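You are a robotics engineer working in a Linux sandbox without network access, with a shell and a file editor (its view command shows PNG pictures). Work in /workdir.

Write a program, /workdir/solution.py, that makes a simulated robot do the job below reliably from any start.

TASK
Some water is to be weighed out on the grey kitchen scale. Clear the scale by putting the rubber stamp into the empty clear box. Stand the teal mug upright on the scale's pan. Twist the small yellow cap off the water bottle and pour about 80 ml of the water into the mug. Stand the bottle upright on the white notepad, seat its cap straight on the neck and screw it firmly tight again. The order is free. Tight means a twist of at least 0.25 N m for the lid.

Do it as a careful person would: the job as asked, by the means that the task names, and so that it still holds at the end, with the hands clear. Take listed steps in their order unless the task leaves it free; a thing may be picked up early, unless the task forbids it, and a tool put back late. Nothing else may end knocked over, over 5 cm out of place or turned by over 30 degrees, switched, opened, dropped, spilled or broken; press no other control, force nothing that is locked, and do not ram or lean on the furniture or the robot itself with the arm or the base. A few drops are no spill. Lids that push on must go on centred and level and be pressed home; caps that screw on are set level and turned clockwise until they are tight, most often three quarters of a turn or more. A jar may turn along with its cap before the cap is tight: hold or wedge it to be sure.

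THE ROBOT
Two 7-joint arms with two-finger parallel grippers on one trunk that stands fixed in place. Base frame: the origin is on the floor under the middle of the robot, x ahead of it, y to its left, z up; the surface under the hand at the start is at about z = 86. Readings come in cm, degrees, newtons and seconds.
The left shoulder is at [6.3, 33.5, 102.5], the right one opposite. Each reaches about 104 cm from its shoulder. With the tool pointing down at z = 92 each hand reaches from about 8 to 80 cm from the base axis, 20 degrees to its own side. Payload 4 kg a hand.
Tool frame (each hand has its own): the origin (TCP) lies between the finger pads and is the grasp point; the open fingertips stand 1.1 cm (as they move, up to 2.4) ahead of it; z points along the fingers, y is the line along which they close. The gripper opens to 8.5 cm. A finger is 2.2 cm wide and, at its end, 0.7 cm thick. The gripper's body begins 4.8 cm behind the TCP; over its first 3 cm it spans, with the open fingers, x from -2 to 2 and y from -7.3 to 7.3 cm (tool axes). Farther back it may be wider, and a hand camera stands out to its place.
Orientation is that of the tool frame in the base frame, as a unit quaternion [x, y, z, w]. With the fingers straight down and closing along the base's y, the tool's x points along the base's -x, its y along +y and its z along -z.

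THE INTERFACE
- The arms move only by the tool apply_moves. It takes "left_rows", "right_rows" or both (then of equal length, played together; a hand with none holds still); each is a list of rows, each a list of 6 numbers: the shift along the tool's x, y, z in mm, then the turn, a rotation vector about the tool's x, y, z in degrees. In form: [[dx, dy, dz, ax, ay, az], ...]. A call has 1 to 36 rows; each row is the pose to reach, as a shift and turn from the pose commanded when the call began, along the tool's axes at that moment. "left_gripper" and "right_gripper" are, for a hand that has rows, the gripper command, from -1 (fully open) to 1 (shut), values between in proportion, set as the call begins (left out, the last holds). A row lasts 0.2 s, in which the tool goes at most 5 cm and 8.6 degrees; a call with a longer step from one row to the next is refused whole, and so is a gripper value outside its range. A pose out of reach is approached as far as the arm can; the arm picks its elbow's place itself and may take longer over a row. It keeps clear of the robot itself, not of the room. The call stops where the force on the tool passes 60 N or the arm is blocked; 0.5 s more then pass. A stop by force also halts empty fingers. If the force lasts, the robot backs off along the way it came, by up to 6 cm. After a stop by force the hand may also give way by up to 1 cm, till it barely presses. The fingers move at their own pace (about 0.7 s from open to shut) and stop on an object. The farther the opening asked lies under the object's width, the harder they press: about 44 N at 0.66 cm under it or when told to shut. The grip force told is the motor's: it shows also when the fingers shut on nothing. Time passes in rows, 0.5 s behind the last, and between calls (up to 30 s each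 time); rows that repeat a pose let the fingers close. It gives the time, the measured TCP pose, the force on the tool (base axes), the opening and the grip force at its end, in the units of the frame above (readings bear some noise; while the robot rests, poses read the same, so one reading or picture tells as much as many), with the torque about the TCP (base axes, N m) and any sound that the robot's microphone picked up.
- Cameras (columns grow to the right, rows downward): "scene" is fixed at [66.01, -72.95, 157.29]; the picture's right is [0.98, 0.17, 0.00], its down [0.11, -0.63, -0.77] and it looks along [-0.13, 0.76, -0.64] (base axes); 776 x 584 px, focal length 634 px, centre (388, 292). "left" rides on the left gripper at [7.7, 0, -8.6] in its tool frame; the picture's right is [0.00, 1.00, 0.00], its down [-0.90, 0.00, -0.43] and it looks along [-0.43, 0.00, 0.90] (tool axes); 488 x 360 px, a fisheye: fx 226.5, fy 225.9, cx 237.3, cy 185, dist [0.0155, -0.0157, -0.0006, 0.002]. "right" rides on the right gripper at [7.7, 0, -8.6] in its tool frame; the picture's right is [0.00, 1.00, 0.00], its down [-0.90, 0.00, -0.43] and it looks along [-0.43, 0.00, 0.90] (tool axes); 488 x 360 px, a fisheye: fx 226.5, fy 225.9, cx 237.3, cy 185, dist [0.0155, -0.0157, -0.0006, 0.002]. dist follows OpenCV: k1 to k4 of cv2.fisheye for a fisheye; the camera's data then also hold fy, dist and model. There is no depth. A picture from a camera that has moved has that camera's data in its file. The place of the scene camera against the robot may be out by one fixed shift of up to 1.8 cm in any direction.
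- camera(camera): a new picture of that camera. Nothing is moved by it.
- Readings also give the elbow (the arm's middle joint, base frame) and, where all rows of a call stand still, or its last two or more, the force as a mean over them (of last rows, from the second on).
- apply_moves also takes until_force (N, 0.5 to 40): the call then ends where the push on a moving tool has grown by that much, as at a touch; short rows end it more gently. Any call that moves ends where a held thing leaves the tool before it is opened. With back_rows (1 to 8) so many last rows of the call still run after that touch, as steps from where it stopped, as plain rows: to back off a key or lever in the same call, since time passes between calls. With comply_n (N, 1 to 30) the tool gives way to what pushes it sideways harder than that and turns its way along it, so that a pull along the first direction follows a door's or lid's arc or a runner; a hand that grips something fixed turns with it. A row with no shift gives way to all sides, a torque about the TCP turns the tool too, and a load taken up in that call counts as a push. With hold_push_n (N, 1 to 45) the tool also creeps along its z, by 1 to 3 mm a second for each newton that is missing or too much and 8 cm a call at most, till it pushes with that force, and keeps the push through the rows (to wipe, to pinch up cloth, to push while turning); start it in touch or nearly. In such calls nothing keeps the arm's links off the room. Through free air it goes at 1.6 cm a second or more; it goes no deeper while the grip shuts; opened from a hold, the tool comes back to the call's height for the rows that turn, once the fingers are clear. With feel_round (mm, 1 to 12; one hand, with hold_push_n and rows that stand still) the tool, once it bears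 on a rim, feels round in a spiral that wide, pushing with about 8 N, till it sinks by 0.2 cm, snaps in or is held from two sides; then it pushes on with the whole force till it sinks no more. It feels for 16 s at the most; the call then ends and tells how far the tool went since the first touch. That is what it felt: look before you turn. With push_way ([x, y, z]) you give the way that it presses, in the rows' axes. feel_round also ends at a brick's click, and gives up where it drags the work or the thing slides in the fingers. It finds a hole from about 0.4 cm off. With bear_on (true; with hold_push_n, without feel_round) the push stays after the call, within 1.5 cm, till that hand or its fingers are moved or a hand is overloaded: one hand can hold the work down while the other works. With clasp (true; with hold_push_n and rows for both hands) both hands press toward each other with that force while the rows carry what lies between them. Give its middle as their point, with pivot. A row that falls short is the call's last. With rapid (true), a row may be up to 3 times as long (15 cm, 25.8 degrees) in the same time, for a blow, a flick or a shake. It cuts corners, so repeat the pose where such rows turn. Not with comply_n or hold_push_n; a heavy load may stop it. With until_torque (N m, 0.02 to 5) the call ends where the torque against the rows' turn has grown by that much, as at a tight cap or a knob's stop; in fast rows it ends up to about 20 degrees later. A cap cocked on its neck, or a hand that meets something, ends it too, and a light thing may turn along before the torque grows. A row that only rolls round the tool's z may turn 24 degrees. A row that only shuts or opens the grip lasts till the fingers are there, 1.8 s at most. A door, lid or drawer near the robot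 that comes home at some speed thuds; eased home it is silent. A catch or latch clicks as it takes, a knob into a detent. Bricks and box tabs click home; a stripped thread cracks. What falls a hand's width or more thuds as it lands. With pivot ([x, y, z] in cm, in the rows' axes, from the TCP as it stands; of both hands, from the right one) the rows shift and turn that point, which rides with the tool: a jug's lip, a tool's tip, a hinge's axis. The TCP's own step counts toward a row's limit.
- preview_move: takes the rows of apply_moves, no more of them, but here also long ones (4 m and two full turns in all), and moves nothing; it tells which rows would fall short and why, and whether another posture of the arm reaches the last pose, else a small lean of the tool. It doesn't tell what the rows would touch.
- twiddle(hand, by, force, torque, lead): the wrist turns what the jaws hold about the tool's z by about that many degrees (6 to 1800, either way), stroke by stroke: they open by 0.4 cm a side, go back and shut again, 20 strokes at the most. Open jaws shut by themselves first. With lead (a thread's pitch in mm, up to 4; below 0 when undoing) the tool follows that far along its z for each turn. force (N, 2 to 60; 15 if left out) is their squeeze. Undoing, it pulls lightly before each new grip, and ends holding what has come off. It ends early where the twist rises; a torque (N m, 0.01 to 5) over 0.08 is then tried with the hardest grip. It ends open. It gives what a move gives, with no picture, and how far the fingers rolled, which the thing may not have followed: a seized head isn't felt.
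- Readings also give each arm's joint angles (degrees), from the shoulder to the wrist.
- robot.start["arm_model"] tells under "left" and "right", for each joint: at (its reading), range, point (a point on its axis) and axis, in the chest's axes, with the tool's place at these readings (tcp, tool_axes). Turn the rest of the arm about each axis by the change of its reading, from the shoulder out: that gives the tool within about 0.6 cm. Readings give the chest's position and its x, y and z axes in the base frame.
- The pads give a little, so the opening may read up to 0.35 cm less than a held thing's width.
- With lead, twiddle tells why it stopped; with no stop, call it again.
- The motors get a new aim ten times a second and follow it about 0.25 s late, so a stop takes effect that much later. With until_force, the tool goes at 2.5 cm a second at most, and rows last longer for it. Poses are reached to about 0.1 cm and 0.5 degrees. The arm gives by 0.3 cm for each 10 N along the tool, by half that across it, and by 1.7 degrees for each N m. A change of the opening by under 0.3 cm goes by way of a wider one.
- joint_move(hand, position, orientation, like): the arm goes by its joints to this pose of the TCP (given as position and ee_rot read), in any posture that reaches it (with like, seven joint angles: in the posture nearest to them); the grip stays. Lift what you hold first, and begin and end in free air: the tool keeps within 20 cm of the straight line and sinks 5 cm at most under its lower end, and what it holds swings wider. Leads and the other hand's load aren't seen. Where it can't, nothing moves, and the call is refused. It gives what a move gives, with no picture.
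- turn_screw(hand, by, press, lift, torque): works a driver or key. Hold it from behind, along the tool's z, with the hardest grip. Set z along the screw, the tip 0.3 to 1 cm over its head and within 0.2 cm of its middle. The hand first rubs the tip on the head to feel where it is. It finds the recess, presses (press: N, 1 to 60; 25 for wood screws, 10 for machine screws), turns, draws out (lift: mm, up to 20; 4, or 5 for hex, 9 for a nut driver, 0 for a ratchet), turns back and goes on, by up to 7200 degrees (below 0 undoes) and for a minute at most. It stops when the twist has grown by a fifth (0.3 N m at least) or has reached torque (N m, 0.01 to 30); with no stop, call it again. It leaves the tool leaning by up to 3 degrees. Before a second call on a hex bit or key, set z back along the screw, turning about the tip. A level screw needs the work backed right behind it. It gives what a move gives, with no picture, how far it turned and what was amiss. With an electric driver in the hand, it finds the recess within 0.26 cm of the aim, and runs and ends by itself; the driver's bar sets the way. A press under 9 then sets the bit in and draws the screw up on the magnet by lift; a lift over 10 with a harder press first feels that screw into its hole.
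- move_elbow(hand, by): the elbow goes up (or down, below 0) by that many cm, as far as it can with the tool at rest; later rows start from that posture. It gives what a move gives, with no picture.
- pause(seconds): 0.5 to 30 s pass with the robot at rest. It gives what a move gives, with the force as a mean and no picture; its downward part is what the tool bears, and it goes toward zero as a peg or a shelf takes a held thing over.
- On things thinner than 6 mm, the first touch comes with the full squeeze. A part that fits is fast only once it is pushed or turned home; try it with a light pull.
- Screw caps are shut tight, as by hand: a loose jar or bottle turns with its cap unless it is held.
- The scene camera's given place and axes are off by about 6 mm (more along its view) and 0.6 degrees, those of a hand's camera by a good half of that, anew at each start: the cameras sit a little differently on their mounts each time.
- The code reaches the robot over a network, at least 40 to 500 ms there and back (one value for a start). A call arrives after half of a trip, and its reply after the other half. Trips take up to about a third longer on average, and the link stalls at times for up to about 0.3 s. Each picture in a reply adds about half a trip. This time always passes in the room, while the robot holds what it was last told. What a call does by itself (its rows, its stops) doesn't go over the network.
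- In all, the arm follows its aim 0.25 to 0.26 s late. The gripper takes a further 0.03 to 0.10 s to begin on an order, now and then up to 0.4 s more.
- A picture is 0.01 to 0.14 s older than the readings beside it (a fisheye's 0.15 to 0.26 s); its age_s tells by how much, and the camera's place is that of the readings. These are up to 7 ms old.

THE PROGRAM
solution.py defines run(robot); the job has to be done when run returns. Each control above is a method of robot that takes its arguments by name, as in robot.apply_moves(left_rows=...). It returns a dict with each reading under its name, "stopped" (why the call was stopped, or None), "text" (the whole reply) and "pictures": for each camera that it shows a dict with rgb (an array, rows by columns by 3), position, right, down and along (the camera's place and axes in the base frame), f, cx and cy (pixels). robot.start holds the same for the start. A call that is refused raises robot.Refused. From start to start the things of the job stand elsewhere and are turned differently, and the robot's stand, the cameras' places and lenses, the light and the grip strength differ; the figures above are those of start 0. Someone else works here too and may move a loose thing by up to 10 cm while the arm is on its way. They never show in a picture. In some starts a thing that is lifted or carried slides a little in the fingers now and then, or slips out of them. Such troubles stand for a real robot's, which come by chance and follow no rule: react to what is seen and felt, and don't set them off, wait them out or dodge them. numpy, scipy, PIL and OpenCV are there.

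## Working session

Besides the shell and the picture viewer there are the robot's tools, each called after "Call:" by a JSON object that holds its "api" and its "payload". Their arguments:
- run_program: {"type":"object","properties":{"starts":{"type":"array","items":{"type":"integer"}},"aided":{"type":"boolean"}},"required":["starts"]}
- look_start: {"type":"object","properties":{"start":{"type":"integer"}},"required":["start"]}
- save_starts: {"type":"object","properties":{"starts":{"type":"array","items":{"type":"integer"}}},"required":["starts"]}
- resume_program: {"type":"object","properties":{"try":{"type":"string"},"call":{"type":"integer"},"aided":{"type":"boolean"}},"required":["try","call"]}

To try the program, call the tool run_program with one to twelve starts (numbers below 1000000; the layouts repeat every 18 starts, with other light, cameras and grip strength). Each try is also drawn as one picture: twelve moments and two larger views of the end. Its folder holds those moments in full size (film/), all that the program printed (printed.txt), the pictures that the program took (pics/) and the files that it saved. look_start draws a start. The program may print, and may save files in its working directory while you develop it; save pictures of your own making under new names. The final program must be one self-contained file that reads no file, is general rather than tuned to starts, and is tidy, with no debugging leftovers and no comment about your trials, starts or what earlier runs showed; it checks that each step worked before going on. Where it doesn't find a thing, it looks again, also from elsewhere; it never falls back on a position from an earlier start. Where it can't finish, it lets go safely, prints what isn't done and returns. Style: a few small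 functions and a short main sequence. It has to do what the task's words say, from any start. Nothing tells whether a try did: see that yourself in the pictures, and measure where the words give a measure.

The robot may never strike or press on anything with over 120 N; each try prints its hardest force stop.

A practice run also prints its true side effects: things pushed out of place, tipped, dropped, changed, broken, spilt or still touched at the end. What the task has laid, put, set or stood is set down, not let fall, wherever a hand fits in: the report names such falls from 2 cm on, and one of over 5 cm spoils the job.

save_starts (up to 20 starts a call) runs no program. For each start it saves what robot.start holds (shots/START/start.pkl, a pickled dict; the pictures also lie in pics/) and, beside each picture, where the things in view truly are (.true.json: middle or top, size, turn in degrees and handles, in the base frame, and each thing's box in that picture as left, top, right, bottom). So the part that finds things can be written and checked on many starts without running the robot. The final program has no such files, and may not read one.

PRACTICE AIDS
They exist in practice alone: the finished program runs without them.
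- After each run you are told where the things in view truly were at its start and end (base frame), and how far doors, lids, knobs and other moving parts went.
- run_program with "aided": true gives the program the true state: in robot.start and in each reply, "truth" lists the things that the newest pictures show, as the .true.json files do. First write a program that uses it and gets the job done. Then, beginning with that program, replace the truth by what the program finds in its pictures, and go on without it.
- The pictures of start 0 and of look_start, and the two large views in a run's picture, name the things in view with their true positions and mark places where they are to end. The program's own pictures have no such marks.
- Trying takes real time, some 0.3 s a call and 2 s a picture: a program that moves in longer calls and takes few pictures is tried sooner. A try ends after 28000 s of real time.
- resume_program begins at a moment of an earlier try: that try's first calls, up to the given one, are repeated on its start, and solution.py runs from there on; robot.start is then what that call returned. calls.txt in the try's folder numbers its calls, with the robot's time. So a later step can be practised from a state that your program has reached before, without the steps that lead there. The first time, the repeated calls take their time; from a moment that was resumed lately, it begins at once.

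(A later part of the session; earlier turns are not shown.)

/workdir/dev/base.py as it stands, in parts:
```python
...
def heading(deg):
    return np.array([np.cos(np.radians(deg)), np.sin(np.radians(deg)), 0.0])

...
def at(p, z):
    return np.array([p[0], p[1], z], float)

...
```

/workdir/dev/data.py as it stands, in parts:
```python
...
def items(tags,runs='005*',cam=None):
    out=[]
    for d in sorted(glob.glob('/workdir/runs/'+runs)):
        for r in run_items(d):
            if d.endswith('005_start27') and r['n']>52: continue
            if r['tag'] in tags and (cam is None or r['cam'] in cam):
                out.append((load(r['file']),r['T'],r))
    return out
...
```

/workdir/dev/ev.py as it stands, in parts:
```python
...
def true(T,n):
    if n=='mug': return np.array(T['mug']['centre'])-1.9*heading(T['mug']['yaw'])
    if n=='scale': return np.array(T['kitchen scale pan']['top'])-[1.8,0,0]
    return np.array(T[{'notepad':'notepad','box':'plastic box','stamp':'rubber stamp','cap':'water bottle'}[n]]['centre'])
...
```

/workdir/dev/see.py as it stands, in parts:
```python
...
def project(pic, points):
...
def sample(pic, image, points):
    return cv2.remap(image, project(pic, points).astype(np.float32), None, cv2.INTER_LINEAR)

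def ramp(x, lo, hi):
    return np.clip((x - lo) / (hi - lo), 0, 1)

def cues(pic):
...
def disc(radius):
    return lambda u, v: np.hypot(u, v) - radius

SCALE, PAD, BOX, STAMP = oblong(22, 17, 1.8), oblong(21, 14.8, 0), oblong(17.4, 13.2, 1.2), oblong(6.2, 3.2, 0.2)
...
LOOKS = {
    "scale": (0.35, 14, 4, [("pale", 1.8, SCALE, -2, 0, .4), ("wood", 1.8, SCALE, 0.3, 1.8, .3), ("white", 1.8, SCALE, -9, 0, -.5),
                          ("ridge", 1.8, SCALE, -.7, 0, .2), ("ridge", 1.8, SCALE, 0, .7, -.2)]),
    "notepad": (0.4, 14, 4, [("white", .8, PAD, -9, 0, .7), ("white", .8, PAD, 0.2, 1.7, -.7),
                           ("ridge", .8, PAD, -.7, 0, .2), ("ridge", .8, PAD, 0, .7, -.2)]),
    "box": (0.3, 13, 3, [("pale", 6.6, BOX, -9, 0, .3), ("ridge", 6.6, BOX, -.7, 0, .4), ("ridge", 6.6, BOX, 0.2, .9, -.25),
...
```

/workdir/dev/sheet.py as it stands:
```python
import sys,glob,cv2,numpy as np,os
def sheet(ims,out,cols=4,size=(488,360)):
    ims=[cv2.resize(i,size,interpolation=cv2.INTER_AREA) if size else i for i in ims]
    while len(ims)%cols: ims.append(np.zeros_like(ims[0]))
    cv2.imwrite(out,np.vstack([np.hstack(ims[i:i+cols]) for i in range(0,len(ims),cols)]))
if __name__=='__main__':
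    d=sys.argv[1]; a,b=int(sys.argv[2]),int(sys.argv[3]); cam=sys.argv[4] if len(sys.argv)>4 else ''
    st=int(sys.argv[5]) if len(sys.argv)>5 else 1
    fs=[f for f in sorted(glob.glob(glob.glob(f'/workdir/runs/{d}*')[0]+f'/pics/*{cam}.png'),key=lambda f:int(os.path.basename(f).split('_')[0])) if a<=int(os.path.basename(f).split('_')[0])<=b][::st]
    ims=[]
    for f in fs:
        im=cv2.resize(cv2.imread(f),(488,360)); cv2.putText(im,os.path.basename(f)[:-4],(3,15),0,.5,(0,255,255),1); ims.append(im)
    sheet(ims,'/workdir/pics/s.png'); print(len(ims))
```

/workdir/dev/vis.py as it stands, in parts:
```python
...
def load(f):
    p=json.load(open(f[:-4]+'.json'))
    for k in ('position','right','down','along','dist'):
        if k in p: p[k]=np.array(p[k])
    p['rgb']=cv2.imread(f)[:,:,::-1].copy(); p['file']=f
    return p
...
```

```bash
cd /workdir/dev; cat > ev3.py <<'E'
from ev import *
def maps(pic,name,near,span):
    cell, size, turn, layers = LOOKS[name]
    def grid(reach):
        return np.meshgrid(*[cell * np.arange(-int(r / cell), int(r / cell) + 1) for r in reach], indexing="ij")
    x, y = grid(np.add(span, (size, size))); u, v = grid((size, size))
    views = [sample(pic, pic[cue], np.dstack([x + near[0], y + near[1], 0 * x + near[2] + z])) for cue, z, *_ in layers]
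    best=-9
    for yaw in range(-90, 90, turn):
        c, s, _ = heading(yaw); score = 0
        for view, (_, _, outline, lo, hi, weight) in zip(views, layers):
            d = outline(c * u + s * v, c * v - s * u)
            band = (ramp(d - lo, -cell / 2, cell / 2) * ramp(hi - d, -cell / 2, cell / 2)).astype(np.float32)
            score = score + weight * cv2.matchTemplate(view, band / band.sum(), cv2.TM_CCORR)
        best=np.maximum(best,score)
    i,j=np.indices(best.shape); return best,(i-best.shape[0]//2)*cell+near[0],(j-best.shape[1]//2)*cell+near[1]
def tf(n,tag,cam=None,span=None,z=0,ex=3,inn=1.3):
    a=[];b=[]
    for p,T,r in items([tag],cam=cam):
        p=dict(p,**cues(p)); t=true(T,n)
        m,x,y=maps(p,n,(66,0,86+z) if span is None else at(t,86+z),(42,58) if span is None else (span,span))
        d=np.hypot(x-t[0],y-t[1]); a.append(m[d<inn].max()); b.append(m[d>ex].max())
    print('%-8s %-12s %s'%(n,tag,cam),np.array(a),'false',np.array(b))
if __name__=='__main__':
  for n,c,z in (('scale','left',0),('box','left',0),('mug','left',0),('stamp','left',1.8-1.8),('cap','right',0),('notepad','right',0),('box','right',0)): tf(n,'survey',[c],None,z,12,2)
  for n,t,z in (('box','box over',0),('mug','mug near',0),('mug','mug done',1.8),('stamp','stamp near',0),('stamp','box done',-1.5),('scale','mug over',0),('cap','bottle above',0)): tf(n,t,None,10,z)
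E
python3 ev3.py; python3 - <<'E'
import json,numpy as np,glob
for d in glob.glob('/workdir/runs/005_start2[12]'):
    L=[r for r in json.load(open(d+'/log.json')) if r['name']!='camera']
    e=[]
    for a,b,c in zip(L,L[1:],L[2:]):
        for h in('left','right'):
            k=h+'_position'
            if np.linalg.norm(np.subtract(a[k],b[k]))>3 and np.linalg.norm(np.subtract(c[k],b[k]))<1: e.append(np.linalg.norm(np.subtract(c[k],b[k])))
    print(np.round(e,2))
import pickle
s=pickle.load(open('/workdir/shots/0/start.pkl','rb')); m=s['arm_model']['left']; print([j['range'] for j in m['joints']] if 'joints' in m else m); print([k for k in s]); print({k:type(v) for k,v in s['pictures']['left'].items()})
E
```

```text
scale    survey       ['left'] [0.94 0.94 0.92 0.93 0.94 0.96 0.96 0.88] false [0.68 0.71 0.54 0.62 0.64 0.64 0.53 0.63]
box      survey       ['left'] [0.78 0.76 0.75 0.8  0.8  0.77 0.67 0.77] false [0.52 0.5  0.5  0.48 0.5  0.49 0.51 0.51]
mug      survey       ['left'] [0.49 0.57 0.6  0.55 0.53 0.44 0.48 0.58] false [0.33 0.31 0.33 0.31 0.31 0.32 0.36 0.33]
stamp    survey       ['left'] [1.5  1.46 1.37 1.49 1.49 1.46 1.48 1.51] false [1.33 1.37 1.36 1.36 1.37 1.33 1.34 1.33]
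cap      survey       ['right'] [0.61 0.95 0.96 0.69 0.54 0.36 0.54 0.95] false [0.07 0.07 0.06 0.09 0.06 0.13 0.09 0.02]
notepad  survey       ['right'] [0.78 0.79 0.75 0.77 0.83 0.82 0.74 0.76] false [0.21 0.25 0.21 0.23 0.27 0.24 0.2  0.22]
box      survey       ['right'] [0.69 0.91 0.69 0.79 0.7  0.66 0.85 0.86] false [0.49 0.48 0.51 0.49 0.5  0.46 0.47 0.51]
box      box over     None [0.39 0.43 0.28 0.4  0.34 0.41 0.39 0.4 ] false [0.32 0.35 0.32 0.35 0.29 0.33 0.33 0.32]
mug      mug near     None [0.45 0.55 0.37 0.54 0.51 0.19 0.25 0.2 ] false [0.03 0.11 0.04 0.16 0.04 0.   0.02 0.15]
mug      mug done     None [0.56 0.6  0.54 0.61 0.61 0.48 0.6  0.64] false [0.27 0.27 0.3  0.23 0.25 0.25 0.27 0.21]
stamp    stamp near   None [1.45 1.47 1.37 1.45 1.4  1.48 1.45 1.44] false [1.26 1.29 1.21 1.26 1.25 1.19 1.2  1.25]
stamp    box done     None [1.51 1.49 1.48 1.52 1.51 1.54 1.53 1.49] false [1.25 1.24 1.24 1.22 1.14 1.17 1.18 1.24]
scale    mug over     None [0.55 0.54 0.58 0.6  0.5  0.66 0.63 0.59] false [0.53 0.53 0.55 0.54 0.53 0.57 0.58 0.58]
cap      bottle above None [0.65 0.93 0.97 0.78 0.95 0.89 0.68 0.88] false [0.   0.16 0.04 0.08 0.15 0.36 0.   0.09]
[0.01 0.05 0.07 0.09 0.02 0.05 0.05 0.12 0.81 0.11 0.01 0.07 0.02]
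[0.01 0.06 0.05 0.05 0.01 0.06 0.02 0.34 0.89 0.04 0.02 0.07 0.05]
{'at': [30.22, 2.65, -0.54, 74.36, 0.03, 102.98, 149.25], 'range': [[-175.0, 175.0], [-126.0, 126.0], [-175.0, 175.0], [2.0, 145.0], [-175.0, 175.0], [-117.0, 117.0], [-175.0, 175.0]], 'point': [[6.0, 33.0, -12.84], [6.27, 33.46, 0.0], [7.43, 33.53, 21.02], [7.95, 32.49, 42.03], [25.08, 21.55, 46.71], [33.94, 16.26, 49.1], [33.93, 16.25, 32.35]], 'axis': [[0.0, 0.0, -1.0], [0.5033, 0.8641, 0.0], [0.04, -0.0233, 0.9989], [0.5114, 0.8593, -0.0004], [0.8374, -0.4982, 0.2247], [0.5113, 0.8594, 0.0], [0.0001, -0.0001, -1.0]], 'slides': [False, False, False, False, False, False, False], 'tcp': [33.93, 16.24, 18.15], 'tool_axes': [[-1.0, 0.0001, -0.0001], [0.0001, 1.0, -0.0001], [0.0001, -0.0001, -1.0]]}
['stopped', 'text', 't', 'left_position', 'left_ee_rot', 'left_force', 'left_torque', 'left_finger_gap', 'left_grip_force', 'left_joint angles', 'left_elbow', 'right_position', 'right_ee_rot', 'right_force', 'right_torque', 'right_finger_gap', 'right_grip_force', 'right_joint angles', 'right_elbow', 'chest position', 'chest axes', 'pictures', 'arm_model']
{'position': <class 'numpy.ndarray'>, 'right': <class 'numpy.ndarray'>, 'down': <class 'numpy.ndarray'>, 'along': <class 'numpy.ndarray'>, 'f': <class 'float'>, 'cx': <class 'float'>, 'cy': <class 'float'>, 'fy': <class 'float'>, 'dist': <class 'numpy.ndarray'>, 'model': <class 'str'>, 'age_s': <class 'float'>, 'rgb': <class 'numpy.ndarray'>}
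```

```bash
cd /workdir/dev; cat > see2.py <<'E'
from see import *
def cues(pic):
    rgb = cv2.GaussianBlur(pic["rgb"].astype(np.float32) / 255, (0, 0), 0.6)
    hue, sat, val = cv2.split(cv2.cvtColor(rgb, cv2.COLOR_RGB2HSV))
    r, g, b = cv2.split(np.log(rgb + 0.02))
    table = (abs(hue - 29) < 14) & (abs(sat - 0.47) < 0.2) & (val > 0.25)
    warmth, light = (np.median((r - b)[table]), np.median(g[table])) if table.any() else (0.6, -0.7)
    blue = np.maximum(b, light - 0.7)
    grip = ((r < light - 0.15) & (abs(r - g) < 0.35)& (b>r-0.05)).astype(np.uint8)
    grip[:int(pic["cy"]) + 15] = 0
    grip[rgb.max(2) < 0.03] = 1
    return dict(
        clear=1 - cv2.dilate(cv2.morphologyEx(grip, cv2.MORPH_OPEN, np.ones((5, 5))), np.ones((7, 7))).astype(np.float32),
        pale=ramp((r - b) / warmth, 0.7, 0.3) * ramp(g - light, -0.8, -0.5) * ramp(sat, 0.5, 0.35),
        wood=ramp((r - b) / warmth, 0.2, 0.5) * ramp(val, 0.1, 0.2),
        white=ramp(np.minimum(r, b) - light, 0.3, 0.5),
        bright=0.5 + 0.5 * np.tanh((blue - cv2.GaussianBlur(blue, (0, 0), 4)) / 0.06),
        teal=ramp(abs(hue - 180), 28, 18) * ramp(sat, 0.25, 0.45) * ramp(val, 0.06, 0.12),
        cool=ramp(g - r, 0.0, 0.2),
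        yellow=ramp(abs(hue - 43), 9, 6.5) * ramp(sat, 0.56, 0.66) * ramp(val, 0.15, 0.25))
MUG=disc(3.9)
LOOKS = {
    "scale": (0.35, 14, range(-30,31,3), [("pale", 1.8, SCALE, -2, 0), ("wood", 1.8, SCALE, 0.3, 1.8), ("not white", 1.8, SCALE, -9, 0),
                          ("bright", 1.8, SCALE, -.7, 0), ("not bright", 1.8, SCALE, 0, .7)]),
    "notepad": (0.4, 14, range(0,180,4), [("white", .8, PAD, -9, 0), ("not white", .8, PAD, 0.2, 1.7),
                           ("bright", .8, PAD, -.7, 0), ("not bright", .8, PAD, 0, .7)]),
    "box": (0.3, 13, range(0,180,3), [("pale", 6.6, BOX, -9, 0), ("bright", 6.6, BOX, -.7, 0), ("not bright", 6.6, BOX, 0.2, .9),
                       ("not bright", 6.6, BOX, -1.7, -1), ("not white", 6.6, BOX, -9, -1)]),
    "mug": (0.15, 5, [0], [("cool", 9.5, MUG, -.1, .2), ("not teal", 9.5, MUG, -1.5, -.3), ("not wood", 9.5, MUG, -1.5, -.3),
                         ("bright", 9.5, MUG, -.5, -.2), ("not bright", 9.5, MUG, .1, .4)]),
    "stamp": (0.2, 5, range(0,180,8), [("wood", 3.8, STAMP, -2, 0), ("pale", 3.8, STAMP, .2, 1.2), ("wood", 8.1, disc(1.5), -2, 0)]),
    "cap": (0.2, 4, [0], [("yellow", 20.9, disc(1.5), -2, 0), ("not yellow", 20.9, disc(1.5), .8, 1.8)]),
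}
EPS=.05;PRI=.1
def maps(pic,name,near,span):
    cell, size, turns, layers = LOOKS[name]
    def grid(reach):
        return np.meshgrid(*[cell * np.arange(-int(r / cell), int(r / cell) + 1) for r in reach], indexing="ij")
    x, y = grid(np.add(span, (size, size))); u, v = grid((size, size))
    views=[]
    for cue,z,*_ in layers:
        im=1-pic[cue[4:]] if cue.startswith('not ') else pic[cue]
        views.append([sample(pic, a, np.dstack([x + near[0], y + near[1], 0 * x + near[2] + z])) for a in (im*pic['clear'],pic['clear'])])
    best=-9
    for yaw in turns:
        c, s, _ = heading(yaw); score = 1
        for (view,clear), (_, _, outline, lo, hi) in zip(views, layers):
            d = outline(c * u + s * v, c * v - s * u)
            band = (ramp(d - lo, -cell / 2, cell / 2) * ramp(hi - d, -cell / 2, cell / 2)).astype(np.float32); band/=band.sum()
            score = score * cv2.matchTemplate(view, band, cv2.TM_CCORR)/np.maximum(.8*cv2.matchTemplate(clear, band, cv2.TM_CCORR)+.2,.5)
        best=np.maximum(best,score)
    i,j=np.indices(best.shape); return best,(i-best.shape[0]//2)*cell+near[0],(j-best.shape[1]//2)*cell+near[1]
E
cat > ev4.py <<'E'
import ev3,see2,time
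from ev3 import *
ev3.maps=see2.maps; ev3.cues=see2.cues
if __name__=='__main__':
  for n,c,z in (('scale','left',0),('box','left',0),('mug','left',0),('stamp','left',0),('cap','right',0),('notepad','right',0),('notepad','left',0),('box','right',0)):
    t0=time.time(); tf(n,'survey',[c],None,z,12,2)
  for n,t,z in (('box','box near',0),('box','box over',0),('mug','mug hover',0),('mug','mug near',0),('mug','mug done',1.8),('stamp','stamp near',0),('stamp','box done',-1.5),('scale','mug over',0),('scale','mug done',0),('scale','display',0),('cap','bottle above',0),('notepad','end',0)): tf(n,t,None,10,z)
E
python3 ev4.py
```

```text
scale    survey       ['left'] [0.71 0.7  0.65 0.7  0.7  0.74 0.76 0.61] false [0.19 0.31 0.14 0.13 0.17 0.17 0.15 0.2 ]
box      survey       ['left'] [0.35 0.33 0.35 0.39 0.38 0.35 0.27 0.33] false [0.2  0.18 0.2  0.21 0.19 0.19 0.2  0.19]
mug      survey       ['left'] [0.2  0.06 0.06 0.05 0.22 0.12 0.17 0.01] false [0.27 0.24 0.23 0.18 0.12 0.23 0.1  0.32]
stamp    survey       ['left'] [0.82 0.79 0.67 0.83 0.82 0.8  0.83 0.85] false [0.63 0.68 0.67 0.67 0.68 0.63 0.65 0.63]
cap      survey       ['right'] [0.61 0.62 0.96 0.69 0.7  0.36 0.54 0.71] false [0.07 0.08 0.06 0.09 0.06 0.13 0.09 0.02]
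notepad  survey       ['right'] [0.5  0.52 0.47 0.45 0.56 0.49 0.44 0.5 ] false [0.1  0.12 0.1  0.11 0.13 0.11 0.1  0.08]
notepad  survey       ['left'] [0.52 0.54 0.52 0.51 0.45 0.51 0.48 0.36] false [0.1  0.11 0.12 0.13 0.11 0.11 0.15 0.12]
box      survey       ['right'] [0.3  0.58 0.31 0.39 0.33 0.3  0.49 0.49] false [0.17 0.18 0.18 0.19 0.18 0.16 0.19 0.2 ]
box      box near     None [0.54 0.43 0.41 0.41 0.42 0.47 0.42 0.53] false [0.25 0.22 0.24 0.24 0.25 0.26 0.25 0.24]
box      box over     None [0.12 0.18 0.04 0.13 0.08 0.14 0.11 0.15] false [0.12 0.14 0.12 0.13 0.11 0.12 0.12 0.11]
mug      mug hover    None [0.24 0.15 0.24 0.13 0.18 0.19 0.18 0.18] false [0.01 0.03 0.01 0.03 0.03 0.01 0.01 0.03]
mug      mug near     None [0.19 0.25 0.18 0.2  0.24 0.12 0.12 0.1 ] false [0.03 0.03 0.02 0.03 0.03 0.02 0.03 0.02]
mug      mug done     None [0.49 0.38 0.38 0.37 0.42 0.35 0.38 0.49] false [0.07 0.04 0.07 0.08 0.04 0.05 0.03 0.09]
stamp    stamp near   None [0.54 0.72 0.48 0.64 0.49 0.61 0.6  0.51] false [0.54 0.55 0.45 0.5  0.51 0.44 0.4  0.48]
stamp    box done     None [0.82 0.8  0.8  0.86 0.84 0.89 0.86 0.82] false [0.53 0.51 0.5  0.47 0.37 0.43 0.52 0.5 ]
scale    mug over     None [0.21 0.22 0.3  0.26 0.2  0.36 0.31 0.28] false [0.1  0.12 0.14 0.12 0.11 0.18 0.15 0.13]
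scale    mug done     None [0.62 0.49 0.57 0.56 0.56 0.67 0.61 0.57] false [0.28 0.23 0.26 0.27 0.25 0.3  0.27 0.27]
scale    display      None [0.3  0.32 0.24 0.24 0.22 0.2  0.32 0.31 0.22 0.33 0.33 0.22 0.31 0.27
 0.2  0.37 0.31 0.26 0.34 0.34 0.23] false [0.14 0.13 0.12 0.12 0.1  0.11 0.13 0.13 0.12 0.14 0.13 0.12 0.14 0.12
 0.11 0.15 0.12 0.14 0.14 0.13 0.11]
cap      bottle above None [0.64 0.93 0.97 0.79 0.95 0.89 0.68 0.88] false [0.12 0.28 0.17 0.17 0.26 0.44 0.11 0.21]
notepad  end          None [0.12 0.23 0.2  0.15 0.2  0.2  0.15] false [0.09 0.18 0.14 0.11 0.15 0.15 0.11]
```

```bash
cd /workdir/dev; python3 - <<'E'
s=open('see2.py').read()
s=s.replace("clear=1 - cv2.dilate(","clear=1 - 0*cv2.dilate(")
s=s.replace("cool=ramp(g - r, 0.0, 0.2),","by_teal=cv2.dilate(cv2.erode(ramp(abs(hue - 180), 25, 18) * ramp(sat, 0.3, 0.45) * ramp(val, 0.06, 0.12),np.ones((3,3))),np.ones((81,81))),")
s=s.replace('("cool", 9.5, MUG, -.1, .2), ("not teal", 9.5, MUG, -1.5, -.3)','("by_teal", 9.5, MUG, -4, 0), ("not teal", 9.5, MUG, -4, -.3)')
open('see2.py','w').write(s)
E
python3 - <<'E'
from ev4 import *
tf('mug','survey',['left'],None,0,5,2);tf('mug','survey',['right'],None,0,5,2)
for n,t,z in (('mug','mug hover',0),('mug','mug near',0),('mug','mug done',1.8),('stamp','stamp hover',0),('stamp','stamp near',0),('stamp','box done',-1.5)): tf(n,t,None,10,z,5)
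tf('stamp','mug hover',None,10,0,0)
from sheet import sheet
ims=[]
for p,T,r in items(['mug near']):
    c=see2.cues(p); ims+=[p['rgb'][:,:,::-1],(np.dstack([c['teal'],c['bright']*.7,c['wood']])*255).astype(np.uint8)]
sheet([i[60:290,100:390] for i in ims],'../pics/s.png',6,None)
E
```

```text
mug      survey       ['left'] [0.44 0.57 0.51 0.3  0.46 0.36 0.32 0.46] false [0.12 0.1  0.28 0.12 0.28 0.1  0.09 0.33]
mug      survey       ['right'] [0.31 0.36 0.33 0.42 0.43 0.37 0.42 0.36] false [0.13 0.36 0.25 0.34 0.31 0.25 0.24 0.32]
mug      mug hover    None [0.52 0.53 0.49 0.49 0.54 0.38 0.37 0.56] false [0.1  0.09 0.09 0.15 0.11 0.08 0.08 0.26]
mug      mug near     None [0.27 0.41 0.3  0.37 0.3  0.23 0.18 0.19] false [0.1  0.11 0.1  0.1  0.1  0.1  0.09 0.27]
mug      mug done     None [0.43 0.42 0.39 0.43 0.47 0.37 0.43 0.52] false [0.23 0.2  0.26 0.33 0.2  0.22 0.19 0.35]
stamp    stamp hover  None [0.82 0.8  0.72 0.84 0.8  0.85 0.84 0.81] false [0.57 0.55 0.46 0.54 0.54 0.44 0.43 0.56]
stamp    stamp near   None [0.76 0.76 0.66 0.76 0.7  0.8  0.76 0.74] false [0.54 0.55 0.45 0.52 0.51 0.42 0.44 0.49]
stamp    box done     None [0.82 0.8  0.8  0.86 0.84 0.89 0.86 0.82] false [0.53 0.52 0.5  0.47 0.37 0.4  0.4  0.5 ]
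stamp    mug hover    None [ 0.    0.   -0.    0.    0.44  0.    0.4   0.  ] false [0.08 0.07 0.   0.   0.66 0.02 0.75 0.  ]
```

View /workdir/pics/s.png

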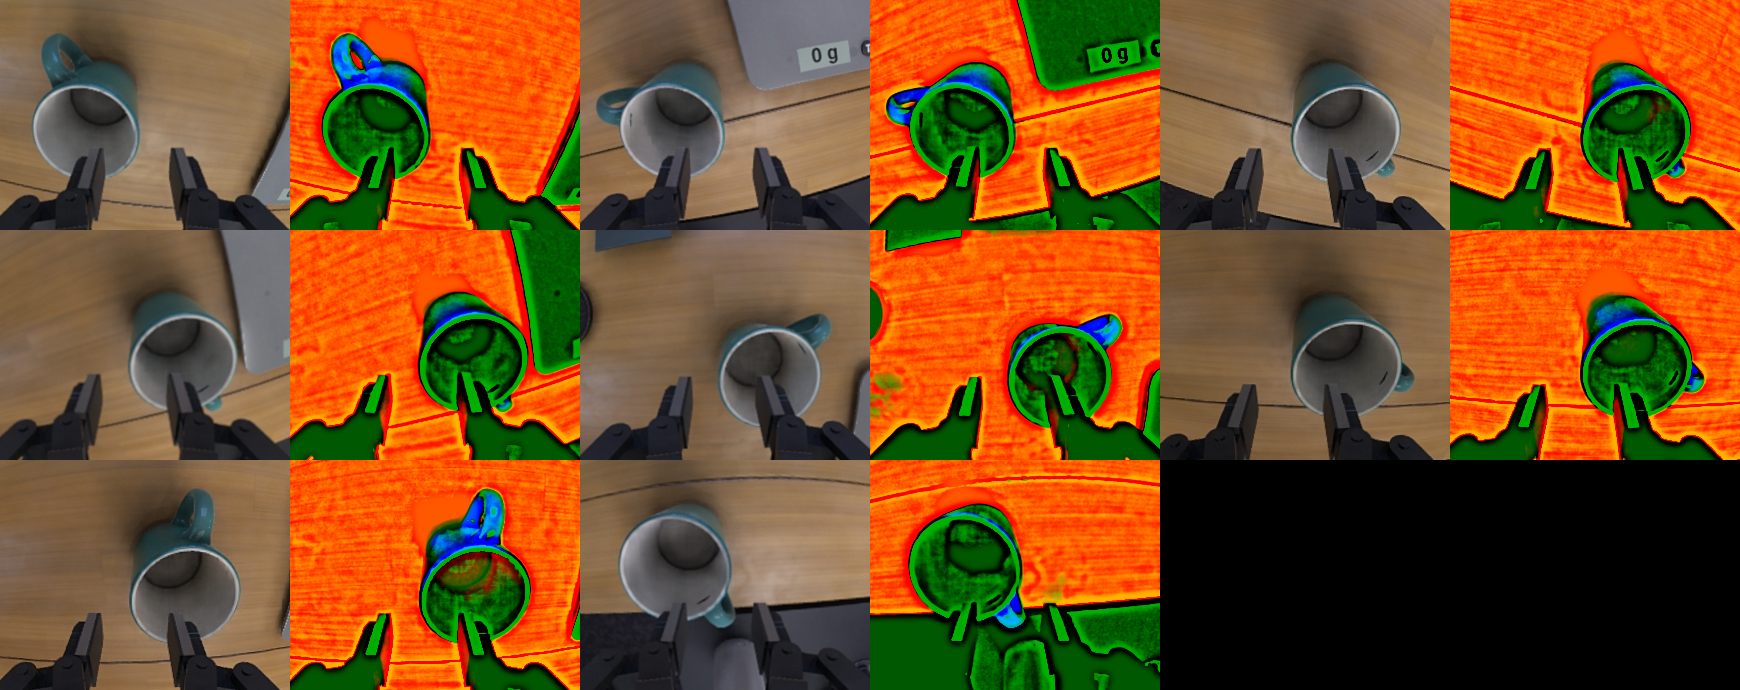

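```bash
cd /workdir/dev; python3 - <<'E'
s=open('see2.py').read()
s=s.replace("ramp(abs(hue - 180), 25, 18) * ramp(sat, 0.3, 0.45)","ramp(abs(hue - 180), 25, 18) * ramp(sat, 0.2, 0.32)")
s=s.replace("teal=ramp(abs(hue - 180), 28, 18) * ramp(sat, 0.25, 0.45)","teal=ramp(abs(hue - 180), 25, 18) * ramp(sat, 0.2, 0.32)")
open('see2.py','w').write(s)
E
python3 - <<'E'
from ev4 import *
M=see2.MUG
for a,b,c,d in ((-.35,-.05,.15,.45),(-.3,-.1,.1,.35),(-.25,-.05,.2,.45)):
  print(a,b,c,d)
  see2.LOOKS['mug']=(0.12,5,[0],[("by_teal", 9.5, M, -4, 0), ("not teal", 9.5, M, -4, -.4), ("not wood", 9.5, M, -1.5, -.4),("bright", 9.5, M, a,b),("bright", 9.5, M, a,b), ("not bright", 9.5, M, c,d)])
  tf('mug','survey',['left'],None,0,5,2);tf('mug','survey',['right'],None,0,5,2)
  for n,t,z in (('mug','mug hover',0),('mug','mug near',0),('mug','mug done',1.8)): tf(n,t,None,10,z,5)
for p,T,r in items(['survey'],cam=['left'])[:4]:
    p=dict(p,**see2.cues(p)); m,x,y=see2.maps(p,'stamp',(66,0,86),(42,58)); t=true(T,'stamp'); m[np.hypot(x-t[0],y-t[1])<6]=0; i=m.argmax(); print(m.max(),project(p,[x.flat[i],y.flat[i],90]))
E
```

```text
-0.35 -0.05 0.15 0.45
mug      survey       ['left'] [0.54 0.75 0.62 0.71 0.53 0.57 0.6  0.55] false [0.07 0.06 0.16 0.13 0.18 0.08 0.08 0.2 ]
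mug      survey       ['right'] [0.27 0.37 0.31 0.52 0.47 0.34 0.48 0.3 ] false [0.08 0.26 0.13 0.23 0.21 0.14 0.14 0.2 ]
mug      mug hover    None [0.57 0.51 0.56 0.58 0.57 0.54 0.47 0.59] false [0.06 0.05 0.05 0.11 0.06 0.05 0.04 0.15]
mug      mug near     None [0.35 0.41 0.42 0.48 0.37 0.24 0.23 0.12] false [0.05 0.06 0.1  0.1  0.06 0.06 0.04 0.16]
mug      mug done     None [0.52 0.36 0.42 0.53 0.52 0.46 0.47 0.57] false [0.12 0.1  0.15 0.26 0.11 0.15 0.1  0.23]
-0.3 -0.1 0.1 0.35
mug      survey       ['left'] [0.44 0.6  0.47 0.54 0.44 0.44 0.52 0.44] false [0.07 0.06 0.15 0.13 0.18 0.07 0.08 0.2 ]
mug      survey       ['right'] [0.24 0.31 0.27 0.4  0.38 0.3  0.37 0.26] false [0.08 0.25 0.13 0.22 0.2  0.13 0.13 0.2 ]
mug      mug hover    None [0.55 0.54 0.56 0.58 0.58 0.5  0.45 0.6 ] false [0.05 0.05 0.05 0.11 0.06 0.05 0.04 0.15]
mug      mug near     None [0.38 0.45 0.48 0.57 0.4  0.25 0.26 0.12] false [0.05 0.06 0.1  0.1  0.06 0.06 0.04 0.15]
mug      mug done     None [0.55 0.41 0.46 0.54 0.54 0.47 0.51 0.59] false [0.12 0.1  0.16 0.26 0.11 0.14 0.1  0.23]
-0.25 -0.05 0.2 0.45
mug      survey       ['left'] [0.6  0.8  0.68 0.77 0.56 0.64 0.64 0.6 ] false [0.07 0.06 0.16 0.13 0.18 0.08 0.08 0.2 ]
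mug      survey       ['right'] [0.28 0.41 0.31 0.57 0.5  0.36 0.52 0.31] false [0.08 0.26 0.13 0.22 0.21 0.13 0.13 0.2 ]
mug      mug hover    None [0.57 0.49 0.56 0.58 0.56 0.56 0.47 0.58] false [0.06 0.05 0.05 0.11 0.06 0.05 0.04 0.15]
mug      mug near     None [0.35 0.38 0.47 0.45 0.37 0.36 0.29 0.12] false [0.05 0.06 0.1  0.1  0.06 0.06 0.04 0.16]
mug      mug done     None [0.52 0.32 0.42 0.52 0.5  0.49 0.47 0.55] false [0.12 0.1  0.15 0.25 0.11 0.15 0.11 0.22]
0.62765896 [118.2   30.37]
0.67703193 [137.05  28.87]
0.6694813 [135.54  28.33]
0.67446995 [151.7   25.21]
```

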